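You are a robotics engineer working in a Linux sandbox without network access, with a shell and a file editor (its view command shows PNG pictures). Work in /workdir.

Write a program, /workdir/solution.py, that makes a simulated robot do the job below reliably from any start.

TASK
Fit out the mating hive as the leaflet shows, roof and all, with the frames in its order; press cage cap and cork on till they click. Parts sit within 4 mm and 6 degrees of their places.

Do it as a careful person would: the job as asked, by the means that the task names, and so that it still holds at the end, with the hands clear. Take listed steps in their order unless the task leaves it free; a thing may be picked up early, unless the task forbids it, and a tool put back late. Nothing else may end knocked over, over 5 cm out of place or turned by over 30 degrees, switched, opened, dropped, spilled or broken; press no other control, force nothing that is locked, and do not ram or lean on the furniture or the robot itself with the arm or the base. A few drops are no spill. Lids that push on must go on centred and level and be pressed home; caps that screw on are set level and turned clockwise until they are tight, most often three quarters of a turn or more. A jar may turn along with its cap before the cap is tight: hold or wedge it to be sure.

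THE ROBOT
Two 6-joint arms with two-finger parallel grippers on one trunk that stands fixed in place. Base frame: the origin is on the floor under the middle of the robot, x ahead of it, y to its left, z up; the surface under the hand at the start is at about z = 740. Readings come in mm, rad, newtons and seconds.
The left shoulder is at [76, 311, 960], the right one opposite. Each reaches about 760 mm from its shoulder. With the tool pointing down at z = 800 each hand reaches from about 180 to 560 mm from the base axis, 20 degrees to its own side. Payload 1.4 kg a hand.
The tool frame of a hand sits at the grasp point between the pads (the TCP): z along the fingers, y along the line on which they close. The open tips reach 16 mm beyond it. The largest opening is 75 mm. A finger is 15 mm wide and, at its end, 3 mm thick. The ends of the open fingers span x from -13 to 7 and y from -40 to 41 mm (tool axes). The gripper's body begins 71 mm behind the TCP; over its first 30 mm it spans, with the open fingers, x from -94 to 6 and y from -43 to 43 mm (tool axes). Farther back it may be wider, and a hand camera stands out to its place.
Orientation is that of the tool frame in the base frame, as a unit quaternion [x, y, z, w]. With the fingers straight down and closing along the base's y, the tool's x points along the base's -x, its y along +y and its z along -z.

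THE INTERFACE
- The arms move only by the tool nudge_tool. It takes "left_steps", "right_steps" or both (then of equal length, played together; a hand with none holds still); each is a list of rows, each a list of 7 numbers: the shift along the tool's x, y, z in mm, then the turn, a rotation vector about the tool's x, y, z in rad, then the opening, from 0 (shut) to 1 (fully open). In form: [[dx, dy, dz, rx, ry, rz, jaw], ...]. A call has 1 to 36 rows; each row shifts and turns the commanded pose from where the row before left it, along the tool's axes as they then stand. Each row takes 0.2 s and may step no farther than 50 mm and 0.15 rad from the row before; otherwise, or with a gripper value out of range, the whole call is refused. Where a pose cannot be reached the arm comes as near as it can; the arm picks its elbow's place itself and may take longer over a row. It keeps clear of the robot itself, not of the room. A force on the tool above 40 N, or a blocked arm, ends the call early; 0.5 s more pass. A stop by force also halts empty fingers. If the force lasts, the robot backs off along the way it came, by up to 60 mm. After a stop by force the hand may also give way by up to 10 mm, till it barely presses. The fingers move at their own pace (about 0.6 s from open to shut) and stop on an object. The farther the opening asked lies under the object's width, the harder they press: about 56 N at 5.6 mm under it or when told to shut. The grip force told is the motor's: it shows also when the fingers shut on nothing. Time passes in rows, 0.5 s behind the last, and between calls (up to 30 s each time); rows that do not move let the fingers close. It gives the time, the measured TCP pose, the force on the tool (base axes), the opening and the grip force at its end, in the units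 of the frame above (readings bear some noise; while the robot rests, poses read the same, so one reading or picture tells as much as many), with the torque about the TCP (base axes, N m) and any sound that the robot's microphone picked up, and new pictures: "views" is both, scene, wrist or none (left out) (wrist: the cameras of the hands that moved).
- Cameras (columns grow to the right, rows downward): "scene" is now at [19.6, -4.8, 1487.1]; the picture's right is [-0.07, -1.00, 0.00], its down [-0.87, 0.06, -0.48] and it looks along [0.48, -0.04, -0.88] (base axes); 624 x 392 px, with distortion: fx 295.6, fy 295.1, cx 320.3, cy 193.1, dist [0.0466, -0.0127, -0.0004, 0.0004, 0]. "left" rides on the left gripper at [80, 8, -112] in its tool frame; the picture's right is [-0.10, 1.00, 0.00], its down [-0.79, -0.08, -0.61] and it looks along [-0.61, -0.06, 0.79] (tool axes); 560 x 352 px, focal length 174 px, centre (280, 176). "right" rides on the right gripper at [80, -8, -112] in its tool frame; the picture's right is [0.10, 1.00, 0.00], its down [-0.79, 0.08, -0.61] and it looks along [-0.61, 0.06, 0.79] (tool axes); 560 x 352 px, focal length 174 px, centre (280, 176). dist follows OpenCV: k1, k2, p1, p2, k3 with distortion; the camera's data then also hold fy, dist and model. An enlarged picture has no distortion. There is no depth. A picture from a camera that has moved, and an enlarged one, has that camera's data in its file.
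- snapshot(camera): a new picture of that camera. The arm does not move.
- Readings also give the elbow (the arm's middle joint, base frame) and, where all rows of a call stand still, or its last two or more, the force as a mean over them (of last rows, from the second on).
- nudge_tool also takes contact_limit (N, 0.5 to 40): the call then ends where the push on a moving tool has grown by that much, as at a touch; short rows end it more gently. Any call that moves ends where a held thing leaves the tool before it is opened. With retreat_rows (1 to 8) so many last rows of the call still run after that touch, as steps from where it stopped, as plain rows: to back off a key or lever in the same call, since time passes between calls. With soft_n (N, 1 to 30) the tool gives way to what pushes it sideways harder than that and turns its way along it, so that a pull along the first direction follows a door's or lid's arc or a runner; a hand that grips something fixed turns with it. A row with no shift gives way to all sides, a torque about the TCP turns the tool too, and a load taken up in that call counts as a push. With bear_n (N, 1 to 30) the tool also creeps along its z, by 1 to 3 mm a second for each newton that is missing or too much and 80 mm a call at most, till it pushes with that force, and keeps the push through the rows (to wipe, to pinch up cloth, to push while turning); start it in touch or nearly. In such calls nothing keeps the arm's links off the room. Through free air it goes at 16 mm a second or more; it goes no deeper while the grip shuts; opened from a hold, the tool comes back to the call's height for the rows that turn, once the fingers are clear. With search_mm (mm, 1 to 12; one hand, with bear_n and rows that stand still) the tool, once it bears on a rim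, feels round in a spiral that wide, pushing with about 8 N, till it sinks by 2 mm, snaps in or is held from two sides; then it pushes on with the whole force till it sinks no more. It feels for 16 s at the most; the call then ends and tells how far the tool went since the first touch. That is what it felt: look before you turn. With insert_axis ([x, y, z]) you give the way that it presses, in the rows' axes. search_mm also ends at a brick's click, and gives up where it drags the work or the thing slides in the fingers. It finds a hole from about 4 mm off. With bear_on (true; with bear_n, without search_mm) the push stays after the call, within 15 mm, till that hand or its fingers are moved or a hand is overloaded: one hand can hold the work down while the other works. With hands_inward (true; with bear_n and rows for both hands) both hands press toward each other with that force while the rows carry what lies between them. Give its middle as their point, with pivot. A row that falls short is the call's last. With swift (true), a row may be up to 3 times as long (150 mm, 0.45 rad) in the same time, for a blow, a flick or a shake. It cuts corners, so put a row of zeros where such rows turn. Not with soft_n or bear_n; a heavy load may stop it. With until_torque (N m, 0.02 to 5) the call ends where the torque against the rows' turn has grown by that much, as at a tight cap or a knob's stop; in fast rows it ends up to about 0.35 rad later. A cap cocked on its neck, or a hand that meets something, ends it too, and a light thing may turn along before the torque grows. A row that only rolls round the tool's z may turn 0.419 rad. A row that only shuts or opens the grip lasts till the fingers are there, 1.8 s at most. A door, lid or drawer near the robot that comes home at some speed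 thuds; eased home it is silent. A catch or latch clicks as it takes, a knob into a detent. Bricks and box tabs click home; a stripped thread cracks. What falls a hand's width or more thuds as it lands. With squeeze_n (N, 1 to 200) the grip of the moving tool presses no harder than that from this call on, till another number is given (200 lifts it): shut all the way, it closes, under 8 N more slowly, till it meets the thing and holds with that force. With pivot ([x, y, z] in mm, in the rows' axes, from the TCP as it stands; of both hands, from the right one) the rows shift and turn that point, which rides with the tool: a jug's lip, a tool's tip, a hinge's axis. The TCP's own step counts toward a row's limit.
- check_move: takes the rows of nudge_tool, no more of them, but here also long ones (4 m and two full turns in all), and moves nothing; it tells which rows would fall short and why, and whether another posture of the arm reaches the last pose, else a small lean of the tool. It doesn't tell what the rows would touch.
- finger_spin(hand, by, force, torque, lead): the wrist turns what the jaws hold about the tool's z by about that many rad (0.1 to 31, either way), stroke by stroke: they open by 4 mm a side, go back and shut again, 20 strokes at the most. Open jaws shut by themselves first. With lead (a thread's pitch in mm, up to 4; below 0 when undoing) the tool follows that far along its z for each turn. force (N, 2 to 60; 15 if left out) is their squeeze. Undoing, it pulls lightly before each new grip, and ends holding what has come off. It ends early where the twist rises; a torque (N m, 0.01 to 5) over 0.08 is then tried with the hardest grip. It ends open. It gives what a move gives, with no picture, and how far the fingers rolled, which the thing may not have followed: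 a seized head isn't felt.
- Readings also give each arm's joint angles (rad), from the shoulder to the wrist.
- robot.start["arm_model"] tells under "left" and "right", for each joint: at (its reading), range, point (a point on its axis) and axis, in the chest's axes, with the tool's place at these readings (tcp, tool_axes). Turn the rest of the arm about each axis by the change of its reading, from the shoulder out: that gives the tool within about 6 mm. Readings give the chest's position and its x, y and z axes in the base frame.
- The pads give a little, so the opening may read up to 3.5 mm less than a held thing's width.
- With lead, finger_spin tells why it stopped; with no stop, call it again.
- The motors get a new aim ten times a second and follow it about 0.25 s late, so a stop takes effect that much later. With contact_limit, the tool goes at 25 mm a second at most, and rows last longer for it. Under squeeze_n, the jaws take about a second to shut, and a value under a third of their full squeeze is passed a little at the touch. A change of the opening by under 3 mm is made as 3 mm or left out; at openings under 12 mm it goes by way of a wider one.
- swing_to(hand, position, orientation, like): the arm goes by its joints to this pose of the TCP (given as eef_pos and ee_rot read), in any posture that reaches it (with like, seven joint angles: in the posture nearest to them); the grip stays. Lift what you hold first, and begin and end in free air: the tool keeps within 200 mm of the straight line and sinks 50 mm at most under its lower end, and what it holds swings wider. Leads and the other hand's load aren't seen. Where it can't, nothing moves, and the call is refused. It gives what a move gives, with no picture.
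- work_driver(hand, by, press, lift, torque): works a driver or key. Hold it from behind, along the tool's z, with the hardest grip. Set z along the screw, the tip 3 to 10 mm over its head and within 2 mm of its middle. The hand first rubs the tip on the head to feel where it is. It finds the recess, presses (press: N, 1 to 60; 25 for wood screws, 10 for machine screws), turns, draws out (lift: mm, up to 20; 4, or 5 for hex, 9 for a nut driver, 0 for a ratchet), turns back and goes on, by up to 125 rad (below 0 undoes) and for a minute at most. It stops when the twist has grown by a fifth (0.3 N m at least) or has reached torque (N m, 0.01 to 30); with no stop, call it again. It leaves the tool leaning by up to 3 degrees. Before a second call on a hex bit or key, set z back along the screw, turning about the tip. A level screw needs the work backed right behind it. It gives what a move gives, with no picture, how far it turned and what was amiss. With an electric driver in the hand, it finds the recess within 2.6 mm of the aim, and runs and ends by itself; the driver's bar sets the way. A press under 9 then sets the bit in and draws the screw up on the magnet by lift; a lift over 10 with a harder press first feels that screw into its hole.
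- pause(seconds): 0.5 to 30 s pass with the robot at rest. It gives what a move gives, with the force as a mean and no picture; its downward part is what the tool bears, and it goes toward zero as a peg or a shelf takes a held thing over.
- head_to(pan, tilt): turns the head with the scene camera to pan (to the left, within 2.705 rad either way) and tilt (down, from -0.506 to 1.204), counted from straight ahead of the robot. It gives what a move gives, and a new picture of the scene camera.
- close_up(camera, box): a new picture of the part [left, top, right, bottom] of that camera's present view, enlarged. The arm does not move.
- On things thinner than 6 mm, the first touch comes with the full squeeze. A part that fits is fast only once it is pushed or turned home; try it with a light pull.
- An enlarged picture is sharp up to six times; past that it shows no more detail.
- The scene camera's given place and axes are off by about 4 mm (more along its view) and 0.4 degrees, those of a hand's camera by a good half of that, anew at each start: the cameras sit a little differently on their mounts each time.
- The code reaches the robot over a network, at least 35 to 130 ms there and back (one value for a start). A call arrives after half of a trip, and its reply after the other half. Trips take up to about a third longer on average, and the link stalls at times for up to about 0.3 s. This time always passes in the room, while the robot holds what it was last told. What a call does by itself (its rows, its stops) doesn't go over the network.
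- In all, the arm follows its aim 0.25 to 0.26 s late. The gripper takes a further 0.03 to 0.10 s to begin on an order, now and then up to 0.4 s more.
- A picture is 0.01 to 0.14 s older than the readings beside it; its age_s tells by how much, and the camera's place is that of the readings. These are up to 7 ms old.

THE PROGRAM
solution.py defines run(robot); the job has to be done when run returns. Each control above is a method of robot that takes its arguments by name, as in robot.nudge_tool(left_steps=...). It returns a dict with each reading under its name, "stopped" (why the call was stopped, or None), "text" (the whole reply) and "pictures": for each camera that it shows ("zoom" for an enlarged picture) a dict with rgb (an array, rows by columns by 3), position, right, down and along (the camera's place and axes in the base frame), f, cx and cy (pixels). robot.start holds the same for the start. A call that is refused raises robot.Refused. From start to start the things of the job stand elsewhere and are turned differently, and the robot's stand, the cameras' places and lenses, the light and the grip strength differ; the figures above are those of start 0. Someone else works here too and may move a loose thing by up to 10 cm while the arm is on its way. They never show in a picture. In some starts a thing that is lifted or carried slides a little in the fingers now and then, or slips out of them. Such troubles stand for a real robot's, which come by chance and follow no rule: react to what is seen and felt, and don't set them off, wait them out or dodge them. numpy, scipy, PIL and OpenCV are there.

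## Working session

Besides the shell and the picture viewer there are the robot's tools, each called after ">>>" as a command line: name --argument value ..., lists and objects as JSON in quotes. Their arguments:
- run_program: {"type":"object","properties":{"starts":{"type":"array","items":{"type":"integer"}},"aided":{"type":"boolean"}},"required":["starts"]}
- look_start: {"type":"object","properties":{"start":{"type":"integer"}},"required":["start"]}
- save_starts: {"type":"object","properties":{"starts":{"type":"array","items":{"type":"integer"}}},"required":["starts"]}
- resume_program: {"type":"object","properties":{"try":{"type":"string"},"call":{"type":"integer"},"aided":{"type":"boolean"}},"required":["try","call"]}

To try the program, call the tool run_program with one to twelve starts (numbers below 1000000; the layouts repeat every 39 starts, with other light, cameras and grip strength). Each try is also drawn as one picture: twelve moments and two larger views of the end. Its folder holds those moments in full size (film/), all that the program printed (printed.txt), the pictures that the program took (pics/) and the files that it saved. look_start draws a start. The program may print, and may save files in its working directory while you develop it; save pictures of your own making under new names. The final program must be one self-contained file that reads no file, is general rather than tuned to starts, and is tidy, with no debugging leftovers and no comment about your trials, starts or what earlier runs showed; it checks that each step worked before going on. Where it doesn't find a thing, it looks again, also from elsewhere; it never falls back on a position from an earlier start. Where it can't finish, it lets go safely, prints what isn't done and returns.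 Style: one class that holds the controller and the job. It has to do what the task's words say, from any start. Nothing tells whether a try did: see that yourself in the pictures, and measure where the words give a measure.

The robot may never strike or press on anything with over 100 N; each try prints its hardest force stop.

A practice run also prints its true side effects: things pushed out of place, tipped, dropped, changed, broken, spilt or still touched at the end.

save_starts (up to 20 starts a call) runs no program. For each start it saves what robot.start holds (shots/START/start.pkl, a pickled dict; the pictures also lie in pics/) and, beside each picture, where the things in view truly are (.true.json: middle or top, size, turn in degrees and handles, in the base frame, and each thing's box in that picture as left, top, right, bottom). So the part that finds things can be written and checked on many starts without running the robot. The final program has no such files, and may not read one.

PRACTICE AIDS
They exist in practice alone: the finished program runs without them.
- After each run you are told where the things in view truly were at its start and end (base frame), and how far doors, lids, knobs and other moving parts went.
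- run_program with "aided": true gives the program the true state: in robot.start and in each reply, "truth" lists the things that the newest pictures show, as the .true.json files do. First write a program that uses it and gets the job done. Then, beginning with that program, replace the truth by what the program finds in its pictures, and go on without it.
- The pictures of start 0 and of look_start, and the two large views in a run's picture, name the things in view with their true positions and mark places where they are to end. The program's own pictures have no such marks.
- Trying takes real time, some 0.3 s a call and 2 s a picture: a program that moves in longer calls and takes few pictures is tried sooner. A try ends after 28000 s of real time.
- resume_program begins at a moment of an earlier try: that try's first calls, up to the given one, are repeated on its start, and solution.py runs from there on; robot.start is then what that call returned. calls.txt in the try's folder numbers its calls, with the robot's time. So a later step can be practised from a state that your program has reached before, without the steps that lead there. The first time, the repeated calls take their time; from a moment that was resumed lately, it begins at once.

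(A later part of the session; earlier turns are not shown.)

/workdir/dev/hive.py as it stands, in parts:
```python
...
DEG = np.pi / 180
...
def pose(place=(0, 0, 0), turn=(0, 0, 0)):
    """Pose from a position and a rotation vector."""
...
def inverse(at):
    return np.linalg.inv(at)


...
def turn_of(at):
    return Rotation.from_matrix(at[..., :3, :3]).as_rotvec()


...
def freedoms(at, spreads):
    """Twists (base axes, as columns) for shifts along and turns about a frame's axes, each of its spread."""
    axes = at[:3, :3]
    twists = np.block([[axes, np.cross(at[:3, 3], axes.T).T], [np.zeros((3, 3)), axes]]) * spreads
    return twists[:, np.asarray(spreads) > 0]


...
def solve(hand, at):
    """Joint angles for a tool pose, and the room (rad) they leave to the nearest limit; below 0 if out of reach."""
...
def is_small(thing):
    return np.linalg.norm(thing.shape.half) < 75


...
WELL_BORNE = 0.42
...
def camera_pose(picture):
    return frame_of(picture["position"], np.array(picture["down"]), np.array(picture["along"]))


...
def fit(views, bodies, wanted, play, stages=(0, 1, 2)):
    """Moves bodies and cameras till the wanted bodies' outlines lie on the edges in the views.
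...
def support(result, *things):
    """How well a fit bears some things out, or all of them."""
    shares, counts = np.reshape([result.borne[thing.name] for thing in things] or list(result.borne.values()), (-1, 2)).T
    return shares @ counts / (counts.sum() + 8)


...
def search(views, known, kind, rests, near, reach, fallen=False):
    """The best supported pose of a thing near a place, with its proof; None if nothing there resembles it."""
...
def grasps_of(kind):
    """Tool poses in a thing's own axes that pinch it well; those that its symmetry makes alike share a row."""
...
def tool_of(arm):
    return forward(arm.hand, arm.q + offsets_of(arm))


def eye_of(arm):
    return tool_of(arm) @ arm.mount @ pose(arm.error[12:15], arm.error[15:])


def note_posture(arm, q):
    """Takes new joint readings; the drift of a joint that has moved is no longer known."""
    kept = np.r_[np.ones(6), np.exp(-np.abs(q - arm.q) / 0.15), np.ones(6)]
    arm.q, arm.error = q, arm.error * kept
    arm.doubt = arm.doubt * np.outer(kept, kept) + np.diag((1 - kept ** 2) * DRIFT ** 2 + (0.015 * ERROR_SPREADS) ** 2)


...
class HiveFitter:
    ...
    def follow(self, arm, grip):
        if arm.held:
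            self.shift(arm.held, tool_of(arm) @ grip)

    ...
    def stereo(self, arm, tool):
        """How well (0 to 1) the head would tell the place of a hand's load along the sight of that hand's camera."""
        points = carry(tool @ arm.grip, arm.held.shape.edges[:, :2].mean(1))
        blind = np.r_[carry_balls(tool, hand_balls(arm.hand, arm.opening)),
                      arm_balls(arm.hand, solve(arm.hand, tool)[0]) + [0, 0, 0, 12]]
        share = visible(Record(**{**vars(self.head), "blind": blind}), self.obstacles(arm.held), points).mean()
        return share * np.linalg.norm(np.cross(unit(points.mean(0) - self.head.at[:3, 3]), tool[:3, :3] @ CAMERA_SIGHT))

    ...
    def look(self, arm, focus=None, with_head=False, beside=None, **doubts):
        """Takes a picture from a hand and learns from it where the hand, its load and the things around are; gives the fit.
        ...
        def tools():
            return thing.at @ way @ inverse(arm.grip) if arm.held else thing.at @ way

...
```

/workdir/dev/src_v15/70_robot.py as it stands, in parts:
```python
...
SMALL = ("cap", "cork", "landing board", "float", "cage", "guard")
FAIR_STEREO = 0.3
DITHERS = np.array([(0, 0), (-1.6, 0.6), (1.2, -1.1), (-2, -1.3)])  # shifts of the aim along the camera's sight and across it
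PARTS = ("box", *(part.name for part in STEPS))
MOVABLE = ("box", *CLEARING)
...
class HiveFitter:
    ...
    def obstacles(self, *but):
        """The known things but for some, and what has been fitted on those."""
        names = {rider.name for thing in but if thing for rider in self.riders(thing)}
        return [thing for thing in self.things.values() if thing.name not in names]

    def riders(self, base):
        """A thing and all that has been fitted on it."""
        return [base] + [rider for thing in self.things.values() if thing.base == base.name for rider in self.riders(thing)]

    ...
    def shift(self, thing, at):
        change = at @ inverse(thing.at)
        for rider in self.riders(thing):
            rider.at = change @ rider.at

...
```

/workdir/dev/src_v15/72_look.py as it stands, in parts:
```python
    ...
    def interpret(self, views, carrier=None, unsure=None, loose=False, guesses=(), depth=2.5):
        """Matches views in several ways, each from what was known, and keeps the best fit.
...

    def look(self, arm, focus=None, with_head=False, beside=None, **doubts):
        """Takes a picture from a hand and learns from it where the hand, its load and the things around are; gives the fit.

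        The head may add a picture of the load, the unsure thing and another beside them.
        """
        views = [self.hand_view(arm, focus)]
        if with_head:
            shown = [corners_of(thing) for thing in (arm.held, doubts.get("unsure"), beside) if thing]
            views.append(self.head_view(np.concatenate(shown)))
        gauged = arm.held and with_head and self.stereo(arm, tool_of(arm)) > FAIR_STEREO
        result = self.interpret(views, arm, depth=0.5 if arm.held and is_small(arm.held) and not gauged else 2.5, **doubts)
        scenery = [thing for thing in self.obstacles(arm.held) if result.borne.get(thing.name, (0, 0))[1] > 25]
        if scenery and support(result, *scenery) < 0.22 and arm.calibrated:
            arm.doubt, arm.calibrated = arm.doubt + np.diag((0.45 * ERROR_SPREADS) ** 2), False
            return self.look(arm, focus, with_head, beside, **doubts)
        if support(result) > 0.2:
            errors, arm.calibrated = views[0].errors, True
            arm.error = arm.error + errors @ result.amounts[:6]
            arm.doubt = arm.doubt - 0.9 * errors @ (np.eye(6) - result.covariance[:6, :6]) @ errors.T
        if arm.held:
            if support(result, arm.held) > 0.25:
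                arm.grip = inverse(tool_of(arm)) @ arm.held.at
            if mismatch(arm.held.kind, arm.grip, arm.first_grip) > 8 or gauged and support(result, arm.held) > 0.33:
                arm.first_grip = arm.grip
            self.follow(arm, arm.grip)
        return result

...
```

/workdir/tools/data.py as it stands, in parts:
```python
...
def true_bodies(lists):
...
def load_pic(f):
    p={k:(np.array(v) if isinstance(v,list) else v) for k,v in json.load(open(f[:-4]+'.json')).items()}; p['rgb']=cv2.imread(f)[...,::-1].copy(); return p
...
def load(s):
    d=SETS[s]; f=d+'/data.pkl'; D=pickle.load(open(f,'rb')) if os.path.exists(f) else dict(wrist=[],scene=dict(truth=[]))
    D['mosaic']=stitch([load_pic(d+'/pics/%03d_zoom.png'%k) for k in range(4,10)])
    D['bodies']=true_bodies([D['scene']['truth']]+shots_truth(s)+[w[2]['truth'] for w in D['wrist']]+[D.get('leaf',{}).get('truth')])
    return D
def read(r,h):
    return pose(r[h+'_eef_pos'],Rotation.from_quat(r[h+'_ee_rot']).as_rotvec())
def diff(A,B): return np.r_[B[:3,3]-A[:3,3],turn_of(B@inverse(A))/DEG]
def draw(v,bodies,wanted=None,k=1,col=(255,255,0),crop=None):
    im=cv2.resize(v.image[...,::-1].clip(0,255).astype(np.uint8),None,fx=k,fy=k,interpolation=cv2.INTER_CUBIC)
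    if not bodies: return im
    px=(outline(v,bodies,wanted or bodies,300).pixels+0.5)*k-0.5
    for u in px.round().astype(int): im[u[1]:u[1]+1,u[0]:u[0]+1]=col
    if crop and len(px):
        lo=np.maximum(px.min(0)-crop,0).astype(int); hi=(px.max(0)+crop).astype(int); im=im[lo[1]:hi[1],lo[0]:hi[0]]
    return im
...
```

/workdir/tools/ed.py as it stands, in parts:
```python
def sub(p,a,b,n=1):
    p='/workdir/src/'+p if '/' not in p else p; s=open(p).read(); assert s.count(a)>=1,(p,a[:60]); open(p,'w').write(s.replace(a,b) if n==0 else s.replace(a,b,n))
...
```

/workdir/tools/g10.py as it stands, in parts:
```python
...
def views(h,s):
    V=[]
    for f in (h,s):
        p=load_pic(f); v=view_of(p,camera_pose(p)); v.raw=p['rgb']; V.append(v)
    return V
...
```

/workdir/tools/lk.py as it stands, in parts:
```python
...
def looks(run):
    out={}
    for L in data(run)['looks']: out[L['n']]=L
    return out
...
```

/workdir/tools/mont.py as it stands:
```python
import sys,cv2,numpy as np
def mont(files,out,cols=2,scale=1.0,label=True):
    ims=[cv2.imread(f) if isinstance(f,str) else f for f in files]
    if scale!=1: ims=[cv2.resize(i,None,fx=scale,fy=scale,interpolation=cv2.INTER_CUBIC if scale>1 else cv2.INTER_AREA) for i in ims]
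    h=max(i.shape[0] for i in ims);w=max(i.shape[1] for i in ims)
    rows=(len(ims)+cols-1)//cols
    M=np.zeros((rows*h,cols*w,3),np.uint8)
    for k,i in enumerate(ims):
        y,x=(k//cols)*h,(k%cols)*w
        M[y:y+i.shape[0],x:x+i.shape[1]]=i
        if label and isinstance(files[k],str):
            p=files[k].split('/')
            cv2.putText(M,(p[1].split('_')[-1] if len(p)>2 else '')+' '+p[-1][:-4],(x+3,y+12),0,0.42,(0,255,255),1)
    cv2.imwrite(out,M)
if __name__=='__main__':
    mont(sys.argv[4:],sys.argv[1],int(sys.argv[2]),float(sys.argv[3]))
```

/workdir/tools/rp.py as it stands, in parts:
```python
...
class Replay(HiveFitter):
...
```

```bash
cd /workdir/tools; export OMP_NUM_THREADS=1; cat > g11.py <<'EOF'
from rp import *
TR=[eval(l) for l in open('/workdir/runs/040_start247/printed.txt') if l.startswith("{'name")]
R='/workdir/runs/039_start247/pics/'; run='041_start247'; LL=looks(run); L=LL[278]
TRUE={'404':(2.6,-7.7,51.2),'411':(14.2,.25,52.3),'418':(7.8,.7,52.8)}
def go(seed,size,show=False):
    rng=np.random.default_rng(seed); m=Replay(run,L); arm=m.arms['left']; B={b.name:b for b in true_bodies([TR])}
    off=np.r_[-5,5,0]
    for n in ('box','landing board','cork'): m.things[n].at=pose(off)@B[n].at
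    arm.grip=arm.first_grip=pose(rng.normal(size=3)*size*[1,.2,1],rng.normal()*size*DEG*Y)@LL[281]['post']['arms']['left']['grip']
    out=[]
    for h,s in (('396_left','397'),('399_left','400'),('404_zoom','405'),('411_zoom','412'),('418_zoom','419')):
        m.pics=[load_pic(R+h+'.png'),load_pic(R+s+'_zoom.png')]
        note_posture(arm,solve('left',camera_pose(m.pics[0])@inverse(arm.mount))[0]); m.follow(arm,arm.grip)
        e0=tool_of(arm); g0=arm.grip; r=m.look(arm,None,True,unsure=m.things['box']); W=m.things; q=inverse(W['box'].at)@W['guard'].at
        print(seed,h,'tool',diff(e0,tool_of(arm))[:3].round(0),'grip',diff(pose(),inverse(arm.grip)@g0).round(0),'sup %.2f g %.2f b %.2f'%(support(r),support(r,W['guard']),support(r,W['box'])),'st %.2f'%m.stereo(arm,tool_of(arm)),(q[:3,3]-[0,-81,26]-TRUE.get(h[:3],0)).round(1),(turn_of(q)/DEG).round(0))
        if show:
            for v,p in zip(r.views,m.pics): out.append(draw(Record(**{**vars(v),'image':p['rgb'].astype(np.float32)}),list(W.values()),k=1.5))
    if show: mont(out[:6],'/workdir/view/a.png',2)
if __name__=='__main__':
    for seed in range(int(sys.argv[1]),int(sys.argv[2])): go(seed,float(sys.argv[3]),len(sys.argv)>4); print()
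EOF
nproc; (python3 g11.py 0 3 2 > /tmp/o1 2>&1 & python3 g11.py 3 6 4 > /tmp/o2 2>&1 & wait); cat /tmp/o1 /tmp/o2
```

```text
1
0 396_left tool [-8.  0.  1.] grip [ 11.  -2.  -4.  -2. -12.  -1.] sup 0.54 g 0.28 b 0.57 st 0.59 [-20.8 -67.5 123.1] [ -1. -23.  33.]
0 399_left tool [-7. -3. -4.] grip [ 1.  1. -1.  1. -1. -1.] sup 0.59 g 0.27 b 0.55 st 0.01 [ -8.1 -27.5  61.3] [14.  9.  4.]
0 404_zoom tool [-2.  2. -3.] grip [-15.   2.   9.   3.   8.   2.] sup 0.55 g 0.44 b 0.48 st 0.05 [-7.6  0.7 -9.6] [ 6. 10. -1.]
0 411_zoom tool [-5. -2. -0.] grip [-1.  0. -0.  0.  1. -1.] sup 0.56 g 0.42 b 0.49 st 0.10 [-4.5  1.  -8.8] [13.  1. -2.]
0 418_zoom tool [ 1.  1. -0.] grip [ 5. -0. -1. -1. -5. -1.] sup 0.58 g 0.46 b 0.52 st 0.08 [-9.3  0.8 -6.6] [14.  6.  0.]

1 396_left tool [-8. -0.  1.] grip [  9.  -2.  -3.  -2. -10.  -2.] sup 0.54 g 0.29 b 0.57 st 0.59 [-21.4 -68.4 123.4] [ -1. -22.  34.]
1 399_left tool [-7. -3. -5.] grip [ 0.  3. -1.  1.  0. -9.] sup 0.60 g 0.36 b 0.56 st 0.01 [ -7.8 -29.7  62.4] [14.  7. 13.]
1 404_zoom tool [-2.  2. -3.] grip [-6.  4.  4.  3.  5. -1.] sup 0.53 g 0.32 b 0.47 st 0.02 [-14.5  -2.5  -3. ] [ 7. 11. 11.]
1 411_zoom tool [-5. -2. -0.] grip [ 1.  0. -0. -0. -1. -1.] sup 0.55 g 0.34 b 0.49 st 0.02 [-14.   -2.5  -3.1] [14.  3. 10.]
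1 418_zoom tool [ 1.  1. -0.] grip [ 4. -2. -3.  0. -0.  9.] sup 0.58 g 0.45 b 0.51 st 0.01 [-17.1  -1.6   1.1] [14.  4.  2.]

2 396_left tool [-8.  0.  1.] grip [ 6. -1. -0. -2. -8. -2.] sup 0.54 g 0.28 b 0.58 st 0.59 [-21.1 -68.5 123.6] [ -2. -22.  34.]
2 399_left tool [-7. -3. -5.] grip [-0.  0. -0.  0. -1. -0.] sup 0.59 g 0.26 b 0.55 st 0.01 [ -7.9 -27.4  61.8] [14.  9.  4.]
2 404_zoom tool [-2.  2. -3.] grip [-9.  2.  7.  2.  1.  1.] sup 0.56 g 0.46 b 0.48 st 0.04 [-14.4   0.6  -7.2] [ 7. 17. -0.]
2 411_zoom tool [-5. -2. -0.] grip [ 1.  0. -0.  0. -1. -1.] sup 0.57 g 0.46 b 0.48 st 0.06 [-13.    1.1  -7.1] [14.  9.  0.]
2 418_zoom tool [ 1.  1. -0.] grip [-1. -0.  0. -0.  1.  0.] sup 0.58 g 0.49 b 0.52 st 0.06 [-12.1   1.   -6.6] [14.  9.  0.]

3 396_left tool [-9. -0.  1.] grip [ 0.  1. -3.  0. -8. -0.] sup 0.57 g 0.48 b 0.58 st 0.59 [ -7.6 -59.7 128.3] [ -2. -24.  32.]
3 399_left tool [-7. -3. -5.] grip [ 0.  1. -1.  1. -0. -1.] sup 0.58 g 0.33 b 0.54 st 0.10 [  7.8 -27.   59. ] [12.  7.  2.]
3 404_zoom tool [-3.  2. -2.] grip [-2.  1.  1.  0.  3.  1.] sup 0.55 g 0.47 b 0.47 st 0.03 [-3.1  0.2 -3.2] [ 6. 14. -2.]
3 411_zoom tool [-4. -1. -1.] grip [ 5.  0. -1.  0. -5. -1.] sup 0.57 g 0.50 b 0.49 st 0.08 [-7.4  0.1 -1.5] [13. 11. -1.]
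3 418_zoom tool [1. 1. 0.] grip [ 0. -0. -0. -0. -0.  0.] sup 0.59 g 0.56 b 0.52 st 0.08 [-7.  -0.2 -0.9] [13. 11. -1.]

4 396_left tool [-8. -0.  1.] grip [ 10.  -4.  -8.  -1. -12.   1.] sup 0.53 g 0.26 b 0.57 st 0.59 [-19.9 -65.2 120.6] [ -0. -25.  31.]
4 399_left tool [-7. -3. -4.] grip [ 2. -8. -1. -3. -2. -2.] sup 0.60 g 0.35 b 0.55 st 0.02 [ -8.6 -16.6  62.5] [17.  6.  2.]
4 404_zoom tool [-2.  2. -3.] grip [ 0. -0.  0. -0. -0.  0.] sup 0.54 g 0.23 b 0.44 st 0.00 [-20.7  12.4   2.2] [12. 16. -2.]
4 411_zoom tool [-5. -2. -0.] grip [ 2.  3. -1.  1. -4.  2.] sup 0.56 g 0.32 b 0.46 st 0.01 [-21.7   9.9   2.7] [17. 12. -4.]
4 418_zoom tool [ 1.  1. -0.] grip [-1.  2.  1. -0.  4. -2.] sup 0.59 g 0.33 b 0.51 st 0.01 [-20.5   8.1   2. ] [18.  8. -1.]

5 396_left tool [-8. -0.  1.] grip [  7.  -2.  -1.  -1. -10.   1.] sup 0.54 g 0.26 b 0.57 st 0.59 [-18.8 -65.3 122.1] [ -1. -26.  32.]
5 399_left tool [-7. -3. -5.] grip [ 2.  1. -1.  0. -3. -1.] sup 0.59 g 0.26 b 0.54 st 0.01 [ -7.4 -26.1  59.9] [13.  8.  2.]
5 404_zoom tool [-3.  2. -2.] grip [-14.   3.   8.   2.   7.  -1.] sup 0.55 g 0.43 b 0.50 st 0.05 [-7.6  0.5 -9.4] [ 6. 10. -1.]
5 411_zoom tool [-4. -2. -1.] grip [-1.  0. -0.  0.  1. -1.] sup 0.56 g 0.41 b 0.50 st 0.10 [-4.6  1.1 -9.4] [13.  1. -2.]
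5 418_zoom tool [ 1.  1. -0.] grip [ 6. -0. -1. -1. -5. -1.] sup 0.58 g 0.44 b 0.52 st 0.07 [-9.8  0.9 -7.2] [14.  6.  0.]
```

```bash
cd /workdir/tools; export OMP_NUM_THREADS=1; cat >> g10.py <<'EOF'
pickle.dump(G,open('/tmp/G.pkl','wb'))
EOF
python3 g10.py >/dev/null; python3 - <<'EOF'
from rp import *
G=pickle.load(open('/tmp/G.pkl','rb')); LL=looks('041_start247')
A=LL[312]['post']['arms']['left']
grip=A['mount']@pose(A['error'][12:15],A['error'][15:])@G
def sh(g): t=inverse(g); return t[:3,3].round(1),(t[:3,2]).round(2),t[:3,0].round(2)
print('failing true',sh(grip))
print('041 nominal',sh(inverse(A['origin'].tool)))
for n in (278,281,285,292,299,312): print(n,sh(LL[n]['post']['arms']['left']['grip']))
pickle.dump(grip,open('/tmp/grip.pkl','wb'))
g=grasps_of('guard'); k=np.flatnonzero((g.widths<6)&(g.tools[:,2,3]>50)&(g.tools[:,0,3]>0))
print(sorted({(tuple(g.tools[i][:3,3].round(0)),tuple(g.tools[i][:3,2].round(2))) for i in k}))
EOF
cd ..; python3 tools/mont.py view/a.png 2 1.6 runs/039_start247/pics/383_zoom.png runs/039_start247/pics/397_zoom.png runs/039_start247/pics/352_zoom.png runs/039_start247/pics/396_left.png
```

```text
failing true (array([17.4, -1.4, 61.1]), array([-0.02, -0.  , -1.  ]), array([ 1.  ,  0.01, -0.02]))
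041 nominal (array([34.7, -2. , 60.7]), array([-0.21, -0.  , -0.98]), array([ 0.98, -0.  , -0.21]))
278 (array([34.9, -2. , 60.9]), array([-0.22, -0.  , -0.97]), array([ 0.97, -0.  , -0.22]))
281 (array([37.7, -2.2, 62.4]), array([-0.19, -0.02, -0.98]), array([ 0.98, -0.  , -0.19]))
285 (array([37.6, -2.3, 62.2]), array([-0.17, -0.02, -0.99]), array([ 0.99,  0.01, -0.17]))
292 (array([39.1, -2. , 61.3]), array([-0.2 , -0.  , -0.98]), array([ 0.98,  0.01, -0.2 ]))
299 (array([38.8, -1.5, 61.5]), array([-0.19, -0.01, -0.98]), array([ 0.98,  0.01, -0.19]))
312 (array([38.8, -1.4, 61.4]), array([-0.19, -0.  , -0.98]), array([ 0.98,  0.01, -0.19]))
[((np.float64(17.0), np.float64(-2.0), np.float64(58.0)), (np.float64(0.41), np.float64(0.0), np.float64(-0.91))), ((np.float64(18.0), np.float64(-2.0), np.float64(55.0)), (np.float64(0.41), np.float64(0.0), np.float64(-0.91))), ((np.float64(19.0), np.float64(-2.0), np.float64(59.0)), (np.float64(0.21), np.float64(0.0), np.float64(-0.98))), ((np.float64(20.0), np.float64(-2.0), np.float64(51.0)), (np.float64(0.41), np.float64(0.0), np.float64(-0.91))), ((np.float64(20.0), np.float64(-2.0), np.float64(56.0)), (np.float64(0.21), np.float64(0.0), np.float64(-0.98))), ((np.float64(21.0), np.float64(-2.0), np.float64(52.0)), (np.float64(0.21), np.float64(0.0), np.float64(-0.98))), ((np.float64(22.0), np.float64(-2.0), np.float64(52.0)), (np.float64(0.0), np.float64(0.0), np.float64(-1.0))), ((np.float64(22.0), np.float64(-2.0), np.float64(56.0)), (np.float64(0.0), np.float64(0.0), np.float64(-1.0))), ((np.float64(22.0), np.float64(-2.0), np.float64(57.0)), (np.float64(0.74), np.float64(0.0), np.float64(-0.67))), ((np.float64(22.0), np.float64(-2.0), np.float64(59.0)), (np.float64(0.0), np.float64(0.0), np.float64(-1.0))), ((np.float64(23.0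), np.float64(-2.0), np.float64(52.0)), (np.float64(-0.21), np.float64(0.0), np.float64(-0.98))), ((np.float64(24.0), np.float64(-2.0), np.float64(51.0)), (np.float64(-0.41), np.float64(0.0), np.float64(-0.91))), ((np.float64(24.0), np.float64(-2.0), np.float64(56.0)), (np.float64(-0.21), np.float64(0.0), np.float64(-0.98))), ((np.float64(24.0), np.float64(-2.0), np.float64(59.0)), (np.float64(0.59), np.float64(0.0), np.float64(-0.81))), ((np.float64(25.0), np.float64(-2.0), np.float64(55.0)), (np.float64(0.74), np.float64(0.0), np.float64(-0.67))), ((np.float64(25.0), np.float64(-2.0), np.float64(59.0)), (np.float64(-0.21), np.float64(0.0), np.float64(-0.98))), ((np.float64(26.0), np.float64(-2.0), np.float64(50.0)), (np.float64(-0.74), np.float64(0.0), np.float64(-0.67))), ((np.float64(26.0), np.float64(-2.0), np.float64(51.0)), (np.float64(-0.59), np.float64(0.0), np.float64(-0.81))), ((np.float64(26.0), np.float64(-2.0), np.float64(55.0)), (np.float64(-0.41), np.float64(0.0), np.float64(-0.91))), ((np.float64(26.0), np.float64(-2.0), np.float64(56.0)), (np.float64(0.59), np.float64(0.0), np.float64(-0.81))), ((np.float64(27.0), np.float64(-2.0), np.float64(58.0)), (np.float64(-0.41), np.float64(0.0), np.float64(-0.91))), ((np.float64(27.0), np.float64(-2.0), np.float64(60.0)), (np.float64(0.41), np.float64(0.0), np.float64(-0.91))), ((np.float64(28.0), np.float64(-2.0), np.float64(51.0)), (np.float64(0.21), np.float64(0.0), np.float64(-0.98))), ((np.float64(28.0), np.float64(-2.0), np.float64(52.0)), (np.float64(0.74), np.float64(0.0), np.float64(-0.67))), ((np.float64(28.0), np.float64(-2.0), np.float64(53.0)), (np.float64(0.59), np.float64(0.0), np.float64(-0.81))), ((np.float64(28.0), np.float64(-2.0), np.float64(54.0)), (np.float64(-0.59), np.float64(0.0), np.float64(-0.81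))), ((np.float64(28.0), np.float64(-2.0), np.float64(57.0)), (np.float64(0.41), np.float64(0.0), np.float64(-0.91))), ((np.float64(29.0), np.float64(-2.0), np.float64(53.0)), (np.float64(-0.74), np.float64(0.0), np.float64(-0.67))), ((np.float64(29.0), np.float64(-2.0), np.float64(61.0)), (np.float64(0.21), np.float64(0.0), np.float64(-0.98))), ((np.float64(30.0), np.float64(-2.0), np.float64(53.0)), (np.float64(0.41), np.float64(0.0), np.float64(-0.91))), ((np.float64(30.0), np.float64(-2.0), np.float64(57.0)), (np.float64(-0.59), np.float64(0.0), np.float64(-0.81))), ((np.float64(30.0), np.float64(-2.0), np.float64(58.0)), (np.float64(0.21), np.float64(0.0), np.float64(-0.98))), ((np.float64(31.0), np.float64(-2.0), np.float64(51.0)), (np.float64(-0.87), np.float64(0.0), np.float64(-0.5))), ((np.float64(31.0), np.float64(-2.0), np.float64(51.0)), (np.float64(0.0), np.float64(0.0), np.float64(-1.0))), ((np.float64(31.0), np.float64(-2.0), np.float64(54.0)), (np.float64(0.21), np.float64(0.0), np.float64(-0.98))), ((np.float64(32.0), np.float64(-2.0), np.float64(54.0)), (np.float64(0.0), np.float64(0.0), np.float64(-1.0))), ((np.float64(32.0), np.float64(-2.0), np.float64(55.0)), (np.float64(-0.74), np.float64(0.0), np.float64(-0.67))), ((np.float64(32.0), np.float64(-2.0), np.float64(58.0)), (np.float64(0.0), np.float64(0.0), np.float64(-1.0))), ((np.float64(32.0), np.float64(-2.0), np.float64(61.0)), (np.float64(0.0), np.float64(0.0), np.float64(-1.0))), ((np.float64(33.0), np.float64(-2.0), np.float64(53.0)), (np.float64(-0.87), np.float64(0.0), np.float64(-0.5))), ((np.float64(33.0), np.float64(-2.0), np.float64(54.0)), (np.float64(-0.21), np.float64(0.0), np.float64(-0.98))), ((np.float64(34.0), np.float64(-2.0), np.float64(50.0)), (np.float64(-0.95), np.float64(0.0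), np.float64(-0.31))), ((np.float64(34.0), np.float64(-2.0), np.float64(51.0)), (np.float64(-0.21), np.float64(0.0), np.float64(-0.98))), ((np.float64(34.0), np.float64(-2.0), np.float64(53.0)), (np.float64(-0.41), np.float64(0.0), np.float64(-0.91))), ((np.float64(34.0), np.float64(-2.0), np.float64(58.0)), (np.float64(-0.21), np.float64(0.0), np.float64(-0.98))), ((np.float64(35.0), np.float64(-2.0), np.float64(61.0)), (np.float64(-0.21), np.float64(0.0), np.float64(-0.98))), ((np.float64(36.0), np.float64(-2.0), np.float64(52.0)), (np.float64(-0.74), np.float64(0.0), np.float64(-0.67))), ((np.float64(36.0), np.float64(-2.0), np.float64(53.0)), (np.float64(-0.59), np.float64(0.0), np.float64(-0.81))), ((np.float64(36.0), np.float64(-2.0), np.float64(57.0)), (np.float64(-0.41), np.float64(0.0), np.float64(-0.91))), ((np.float64(37.0), np.float64(-2.0), np.float64(51.0)), (np.float64(-0.87), np.float64(0.0), np.float64(-0.5))), ((np.float64(37.0), np.float64(-2.0), np.float64(60.0)), (np.float64(-0.41), np.float64(0.0), np.float64(-0.91))), ((np.float64(38.0), np.float64(-2.0), np.float64(56.0)), (np.float64(-0.59), np.float64(0.0), np.float64(-0.81))), ((np.float64(39.0), np.float64(-2.0), np.float64(55.0)), (np.float64(-0.74), np.float64(0.0), np.float64(-0.67))), ((np.float64(40.0), np.float64(-2.0), np.float64(59.0)), (np.float64(-0.59), np.float64(0.0), np.float64(-0.81))), ((np.float64(41.0), np.float64(-2.0), np.float64(53.0)), (np.float64(-0.87), np.float64(0.0), np.float64(-0.5))), ((np.float64(42.0), np.float64(-2.0), np.float64(51.0)), (np.float64(-0.95), np.float64(0.0), np.float64(-0.31))), ((np.float64(42.0), np.float64(-2.0), np.float64(57.0)), (np.float64(-0.74), np.float64(0.0), np.float64(-0.67))), ((np.float64(43.0), np.float64(-2.0), np.float64(55.0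)), (np.float64(-0.87), np.float64(0.0), np.float64(-0.5))), ((np.float64(44.0), np.float64(-2.0), np.float64(52.0)), (np.float64(-0.95), np.float64(0.0), np.float64(-0.31)))]
```

View /workdir/view/a.png

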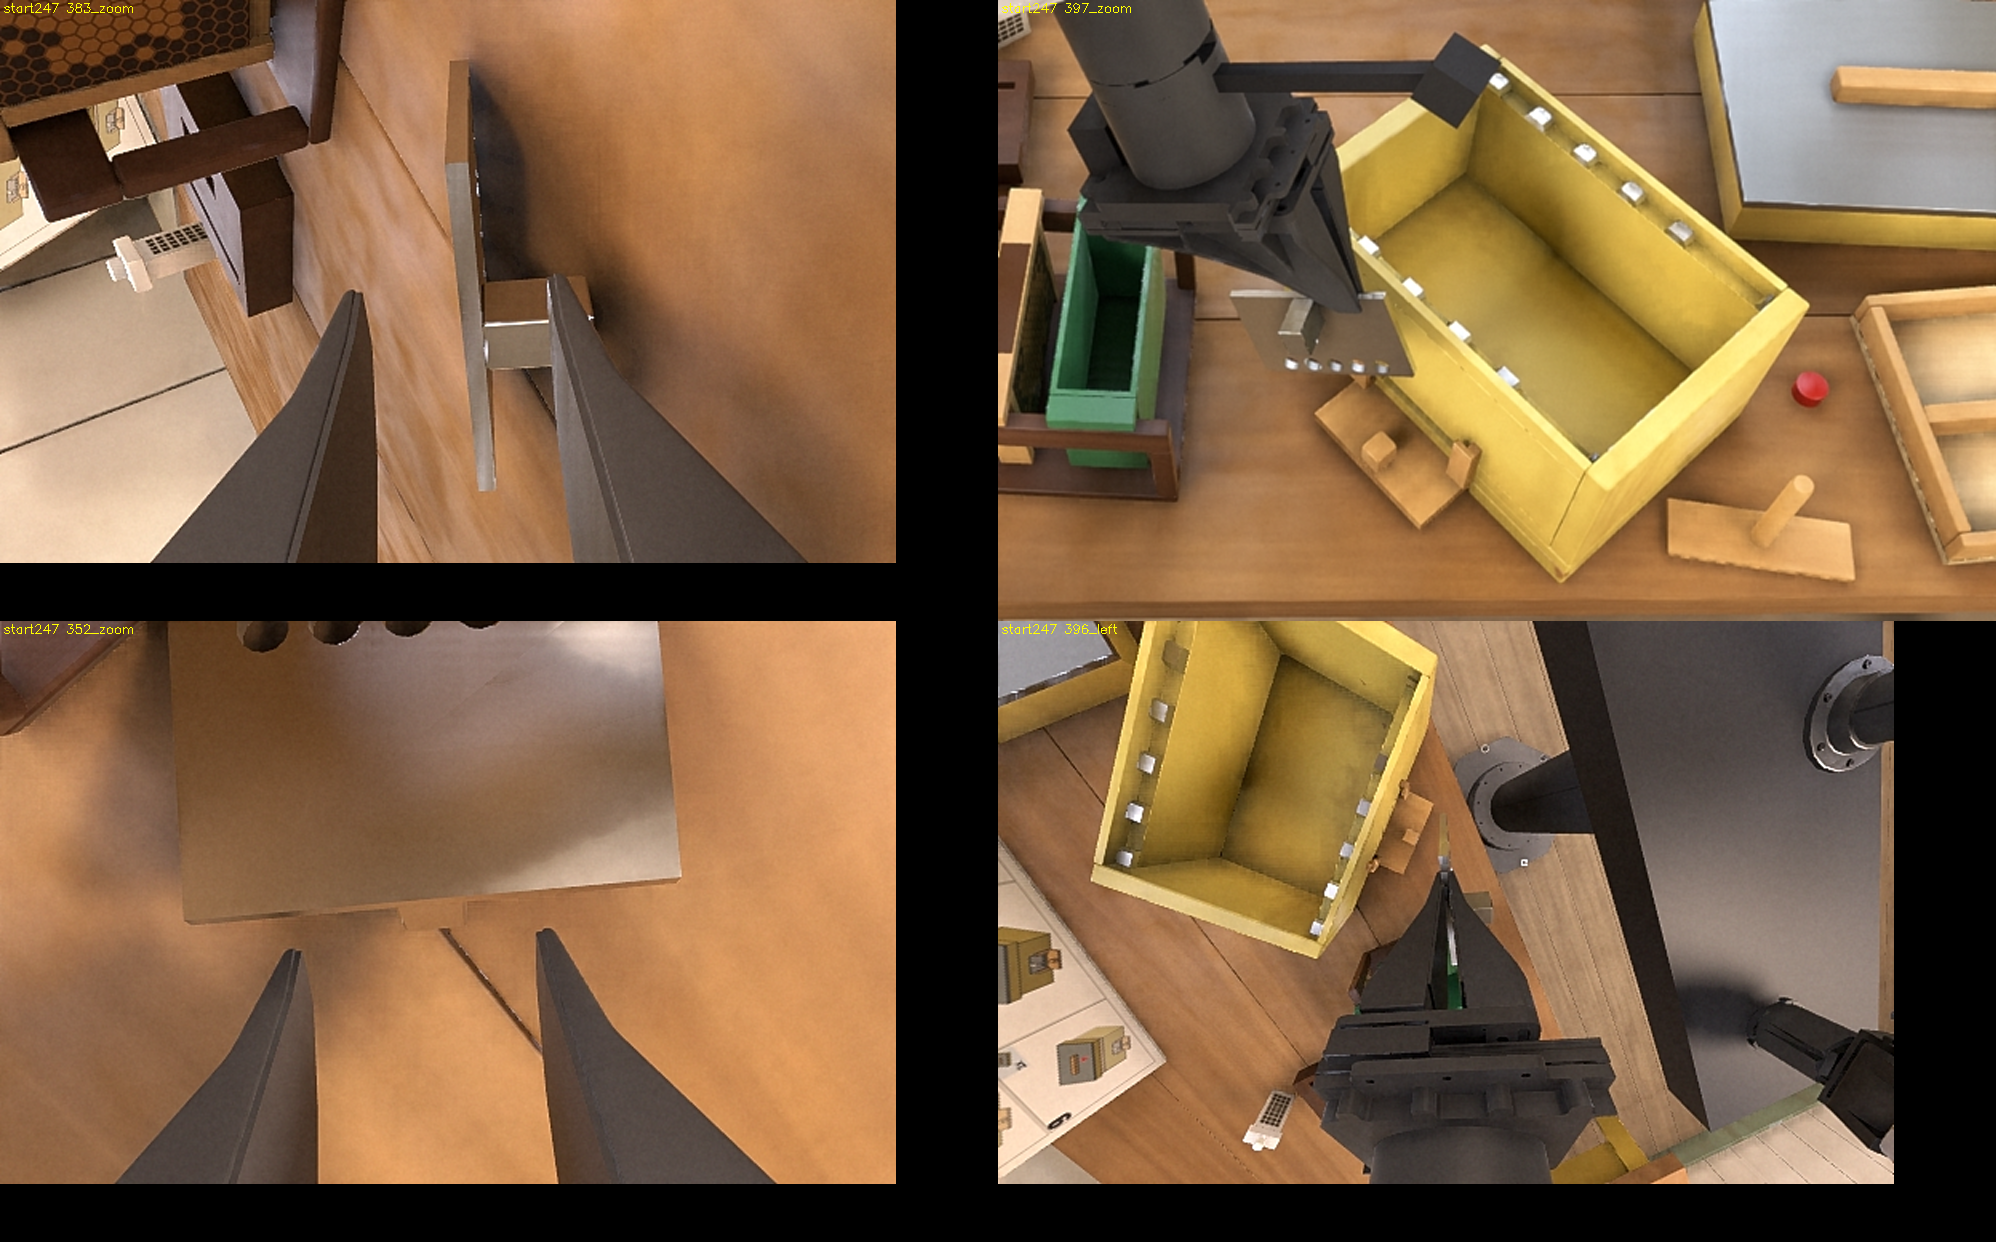

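```bash
cd /workdir; cat > /tmp/s.py <<'EOF'
import glob,re,collections,numpy as np
D=collections.defaultdict(list)
for f in sorted(glob.glob('/workdir/runs/03[5-8]_*/log.txt')+glob.glob('/workdir/runs/041_*/log.txt')):
    L=open(f).read().split('\n')
    for i,l in enumerate(L):
        m=re.search(r'look \w .*grip\[(.*?)\] (\S+) st(\S+) (\w+) (\S+)',l)
        if m:
            sh='show' in L[i-1]; st=float(m.group(3))
            D[(m.group(4),'show' if sh else 'gauged' if st>.3 else 'blind')].append((float(m.group(5)),f.split('/')[3][1:],l.split('|')[0],st))
for k in sorted(D):
    v=sorted(D[k]); s=np.array([x[0] for x in v]); print(k,len(v),np.percentile(s,[0,5,25,50,90]).round(2),[x[1:3] for x in v[:3]] if k[1]!='blind' else '')
EOF
python3 /tmp/s.py
```

```text
('brood', 'blind') 23 [0.46 0.46 0.48 0.5  0.55] 
('brood', 'gauged') 183 [0.43 0.47 0.51 0.54 0.68] [('38_start240', '919'), ('35_start164', '509'), ('37_start211', '783')]
('cage', 'blind') 188 [0.34 0.45 0.52 0.55 0.62] 
('cage', 'gauged') 11 [0.44 0.45 0.49 0.5  0.54] [('36_start189', '1620'), ('36_start189', '1625'), ('36_start189', '1632')]
('cage', 'show') 38 [0.32 0.46 0.53 0.55 0.6 ] [('38_start245', '1293'), ('36_start189', '1470'), ('36_start190', '1270')]
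('cap', 'blind') 88 [0.34 0.51 0.63 0.68 0.76] 
('cap', 'gauged') 26 [0.48 0.52 0.64 0.69 0.76] [('38_start235', '2484'), ('38_start236', '1191'), ('35_start166', '1113')]
('cap', 'show') 32 [0.42 0.48 0.54 0.61 0.69] [('35_start175', '791'), ('38_start235', '2481'), ('37_start204', '820')]
('cork', 'blind') 96 [0.18 0.24 0.39 0.44 0.55] 
('cork', 'gauged') 26 [0.18 0.24 0.38 0.46 0.5 ] [('37_start233', '265'), ('37_start233', '1305'), ('38_start237', '796')]
('cork', 'show') 32 [0.34 0.35 0.39 0.44 0.5 ] [('37_start228', '1128'), ('35_start167', '1365'), ('36_start188', '798')]
('crown', 'blind') 91 [0.51 0.55 0.59 0.61 0.63] 
('crown', 'gauged') 93 [0.5  0.54 0.57 0.59 0.62] [('38_start235', '2260'), ('38_start235', '2268'), ('38_start235', '2273')]
('feede', 'blind') 61 [0.48 0.68 0.71 0.74 0.78] 
('feede', 'gauged') 182 [0.65 0.69 0.73 0.76 0.81] [('36_start183', '679'), ('36_start183', '697'), ('36_start183', '646')]
('float', 'blind') 302 [0.16 0.32 0.43 0.49 0.65] 
('float', 'gauged') 236 [0.17 0.39 0.48 0.55 0.67] [('37_start196', '1553'), ('37_start196', '1564'), ('38_start243', '40')]
('float', 'show') 26 [0.34 0.4  0.46 0.52 0.58] [('36_start192', '1235'), ('36_start192', '1024'), ('35_start166', '796')]
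('found', 'blind') 11 [0.49 0.5  0.51 0.53 0.56] 
('found', 'gauged') 212 [0.4  0.45 0.49 0.52 0.68] [('37_start228', '390'), ('38_start234', '664'), ('38_start240', '871')]
('guard', 'blind') 120 [0.09 0.31 0.43 0.5  0.73] 
('guard', 'gauged') 66 [0.5  0.51 0.62 0.66 0.73] [('35_start174', '440'), ('36_start185', '308'), ('38_start237', '291')]
('guard', 'show') 32 [0.47 0.51 0.58 0.62 0.68] [('41_start247', '278'), ('41_start208', '313'), ('36_start183', '291')]
('honey', 'blind') 61 [0.39 0.41 0.43 0.45 0.52] 
('honey', 'gauged') 158 [0.17 0.23 0.46 0.48 0.62] [('38_start241', '551'), ('38_start241', '574'), ('38_start241', '512')]
('landi', 'blind') 124 [0.28 0.4  0.53 0.57 0.63] 
('landi', 'gauged') 31 [0.49 0.51 0.56 0.62 0.66] [('38_start238', '332'), ('38_start243', '172'), ('38_start243', '184')]
('landi', 'show') 39 [0.37 0.54 0.59 0.63 0.69] [('41_start130', '336'), ('36_start192', '393'), ('41_start169', '186')]
('roof', 'blind') 76 [0.44 0.6  0.68 0.71 0.74] 
('roof', 'gauged') 109 [0.55 0.56 0.59 0.62 0.68] [('38_start241', '1162'), ('38_start242', '1226'), ('37_start231', '1012')]
('secon', 'blind') 53 [0.4  0.43 0.46 0.49 0.58] 
('secon', 'gauged') 163 [0.27 0.41 0.48 0.53 0.67] [('37_start233', '888'), ('37_start233', '920'), ('37_start228', '529')]
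```

```bash
cd /workdir; cat > /tmp/e4.py <<'EOF'
import sys; sys.path[:0]=['/workdir/tools','/workdir']
from ed import *
sub('72_look.py','''        result = self.interpret(views, arm, depth=0.5 if arm.held and is_small(arm.held) and not gauged else 2.5, **doubts)
''','''        depth, places = 0.5 if arm.held and is_small(arm.held) and not gauged else 2.5, [view.at for view in views]
        result = self.interpret(views, arm, depth=depth, **doubts)
        if gauged and self.has_slid(arm, views, support(result, arm.held)):
            for view, at in zip(views, places):
                view.at = at
            result = self.interpret(views, arm, depth=depth, **doubts)
''')
sub('72_look.py','''    def look(self, arm, focus=None,''','''    def has_slid(self, arm, views, shown):
        """Searches matched views for a load that shows poorly where it was grasped; tells whether it is held elsewhere."""
        held, known, tool = arm.held, arm.held.at, views[0].at @ inverse(eye_of(arm)) @ tool_of(arm)
        play = [(self.riders(held), freedoms(tool, [4, 1.2, 4, 1.5 * DEG, 6 * DEG, 1.5 * DEG]))]
        best, grip = max(shown + 0.08, 0.4), None
        for slip in SLIPS if shown < WELL_BORNE + 0.03 else ():
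            self.shift(held, tool @ slip @ arm.first_grip)
            borne = support(fit(views, self.obstacles(), [held], play), held)
            if borne > best:
                best, grip = borne, inverse(tool) @ held.at
        self.shift(held, known)
        if grip is not None:
            arm.first_grip = grip
        return grip is not None

    def look(self, arm, focus=None,''')
sub('70_robot.py','''FAIR_STEREO = 0.3
''','''FAIR_STEREO = 0.3
SLIPS = pose(list(product((-16, -8, 0, 8, 16), [0], (-6, 3, 12))))  # how a load may have slid between the pads
''')
EOF
python3 /tmp/e4.py; python3 build.py; cd tools; export OMP_NUM_THREADS=1; time python3 g11.py 0 3 2
```

```text
0 396_left tool [-8. -0.  1.] grip [ -5.  -1.  -4.   0. -11.  -0.] sup 0.57 g 0.49 b 0.58 st 0.59 [ -7.7 -59.7 128.7] [ -2. -24.  32.]
0 399_left tool [-7. -3. -5.] grip [ 0.  1. -1.  1. -0. -0.] sup 0.58 g 0.34 b 0.54 st 0.11 [  8.2 -27.4  59.3] [11.  7.  2.]
0 404_zoom tool [-2.  2. -3.] grip [-1.  0.  1.  0.  1.  1.] sup 0.55 g 0.48 b 0.47 st 0.03 [-4.3  0.3 -3.5] [ 6. 15. -2.]
0 411_zoom tool [-4. -2. -0.] grip [ 4.  0. -1.  0. -4. -1.] sup 0.57 g 0.49 b 0.49 st 0.08 [-7.1 -0.  -1.3] [13. 11. -1.]
0 418_zoom tool [ 1.  1. -0.] grip [-0. -0. -0. -0.  0.  0.] sup 0.59 g 0.56 b 0.51 st 0.08 [-6.3 -0.2 -0.6] [13. 11. -1.]

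1 396_left tool [-8. -0.  1.] grip [-8. -1. -2.  0. -8. -0.] sup 0.57 g 0.50 b 0.58 st 0.59 [ -7.8 -59.8 128.8] [ -2. -24.  32.]
1 399_left tool [-7. -3. -5.] grip [-2.  1. -1.  1.  2. -0.] sup 0.59 g 0.37 b 0.54 st 0.12 [ 10.2 -27.4  58.9] [11.  5.  2.]
1 404_zoom tool [-3.  2. -2.] grip [-3.  1.  1.  0.  4.  1.] sup 0.55 g 0.48 b 0.47 st 0.06 [ 0.1  0.1 -3.9] [ 6. 10. -2.]
1 411_zoom tool [-4. -1. -1.] grip [ 8.  0. -1.  0. -8. -1.] sup 0.57 g 0.49 b 0.49 st 0.08 [-6.9 -0.1 -1.2] [13. 10. -2.]
1 418_zoom tool [1. 1. 0.] grip [-1. -0. -0. -0.  1.  0.] sup 0.59 g 0.55 b 0.52 st 0.08 [-5.7 -0.3 -0.6] [13. 10. -1.]

2 396_left tool [-8. -0.  1.] grip [-11.  -1.   1.   0.  -6.  -0.] sup 0.58 g 0.49 b 0.59 st 0.59 [ -7.8 -59.8 128.7] [ -3. -24.  32.]
2 399_left tool [-7. -3. -5.] grip [-2.  1. -1.  1.  2. -0.] sup 0.59 g 0.36 b 0.53 st 0.12 [ 10.  -27.4  59. ] [11.  5.  2.]
2 404_zoom tool [-2.  2. -3.] grip [ 1.  0.  0.  0. -0.  1.] sup 0.55 g 0.48 b 0.45 st 0.03 [-4.5  0.4 -3.6] [ 6. 15. -2.]
2 411_zoom tool [-5. -2. -0.] grip [ 4.  0. -1.  0. -4. -1.] sup 0.57 g 0.50 b 0.49 st 0.08 [-7.2 -0.  -1.3] [13. 11. -1.]
2 418_zoom tool [1. 1. 0.] grip [-1. -0. -0.  0.  0.  0.] sup 0.59 g 0.55 b 0.52 st 0.08 [-6.2 -0.2 -0.7] [13. 10. -1.]

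real	0m15.045s
user	0m14.417s
sys	0m0.559s
```

```bash
cd /workdir/tools; export OMP_NUM_THREADS=1; python3 - <<'EOF'
s=open('g11.py').read()
s=s.replace("(turn_of(q)/DEG).round(0))","(turn_of(q)/DEG).round(0),'GRIP',inverse(arm.grip)[:3,3].round(1),(inverse(arm.grip)[0,2]/DEG).round(1))")
s=s.replace("@LL[281]['post']['arms']['left']['grip']","@(pickle.load(open('/tmp/grip.pkl','rb')) if size<1 else LL[281]['post']['arms']['left']['grip'])")
s=s.replace("mont(out[:6],","mont([cv2.resize(out[k],None,fx=1,fy=1) for k in (1,3,8,9)],").replace("k=1.5","k=1.7")
open('g11.py','w').write(s)
EOF
python3 g11.py 0 1 0.1 | cut -c1-200;  python3 g11.py 0 1 2 show | cut -c1-200
```

```text
0 396_left tool [-9. -0.  1.] grip [ 3. -3.  4. -1. -1. -1.] sup 0.57 g 0.49 b 0.58 st 0.59 [ -7.3 -59.7 129.1] [ -2. -24.  32.] GRIP [19.3 -3.  65.9] -0.1
0 399_left tool [-7. -3. -5.] grip [-1.  1. -1.  1.  0. -1.] sup 0.58 g 0.35 b 0.54 st 0.12 [  9.5 -27.4  59.5] [12.  6.  2.] GRIP [19.  -3.2 64.9] -0.5
0 404_zoom tool [-3.  2. -2.] grip [1. 0. 1. 0. 0. 1.] sup 0.56 g 0.50 b 0.49 st 0.03 [-3.6  0.2 -2.1] [ 6. 16. -2.] GRIP [19.7 -2.5 65.5] -0.5
0 411_zoom tool [-4. -1. -1.] grip [ 3.  0. -1.  0. -3. -1.] sup 0.57 g 0.50 b 0.49 st 0.08 [-6.6 -0.1 -1. ] [13. 10. -2.] GRIP [19.5 -2.6 65.7] 2.6
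0 418_zoom tool [1. 1. 0.] grip [-1. -0. -0. -0.  1.  0.] sup 0.59 g 0.54 b 0.52 st 0.08 [-5.  -0.4 -0.4] [13. 10. -1.] GRIP [19.5 -2.6 65.3] 1.6

0 396_left tool [-8. -0.  1.] grip [ -5.  -1.  -4.   0. -11.  -0.] sup 0.57 g 0.49 b 0.58 st 0.59 [ -7.7 -59.7 128.7] [ -2. -24.  32.] GRIP [19.5 -3.2 66.2] -0.1
0 399_left tool [-7. -3. -5.] grip [ 0.  1. -1.  1. -0. -0.] sup 0.58 g 0.34 b 0.54 st 0.11 [  8.2 -27.4  59.3] [11.  7.  2.] GRIP [19.2 -3.3 65.4] 0.4
0 404_zoom tool [-2.  2. -3.] grip [-1.  0.  1.  0.  1.  1.] sup 0.55 g 0.48 b 0.47 st 0.03 [-4.3  0.3 -3.5] [ 6. 15. -2.] GRIP [20.1 -2.7 65.5] -1.1
0 411_zoom tool [-4. -2. -0.] grip [ 4.  0. -1.  0. -4. -1.] sup 0.57 g 0.49 b 0.49 st 0.08 [-7.1 -0.  -1.3] [13. 11. -1.] GRIP [19.7 -2.8 66. ] 2.8
0 418_zoom tool [ 1.  1. -0.] grip [-0. -0. -0. -0.  0.  0.] sup 0.59 g 0.56 b 0.51 st 0.08 [-6.3 -0.2 -0.6] [13. 11. -1.] GRIP [19.7 -2.8 65.8] 2.6
```

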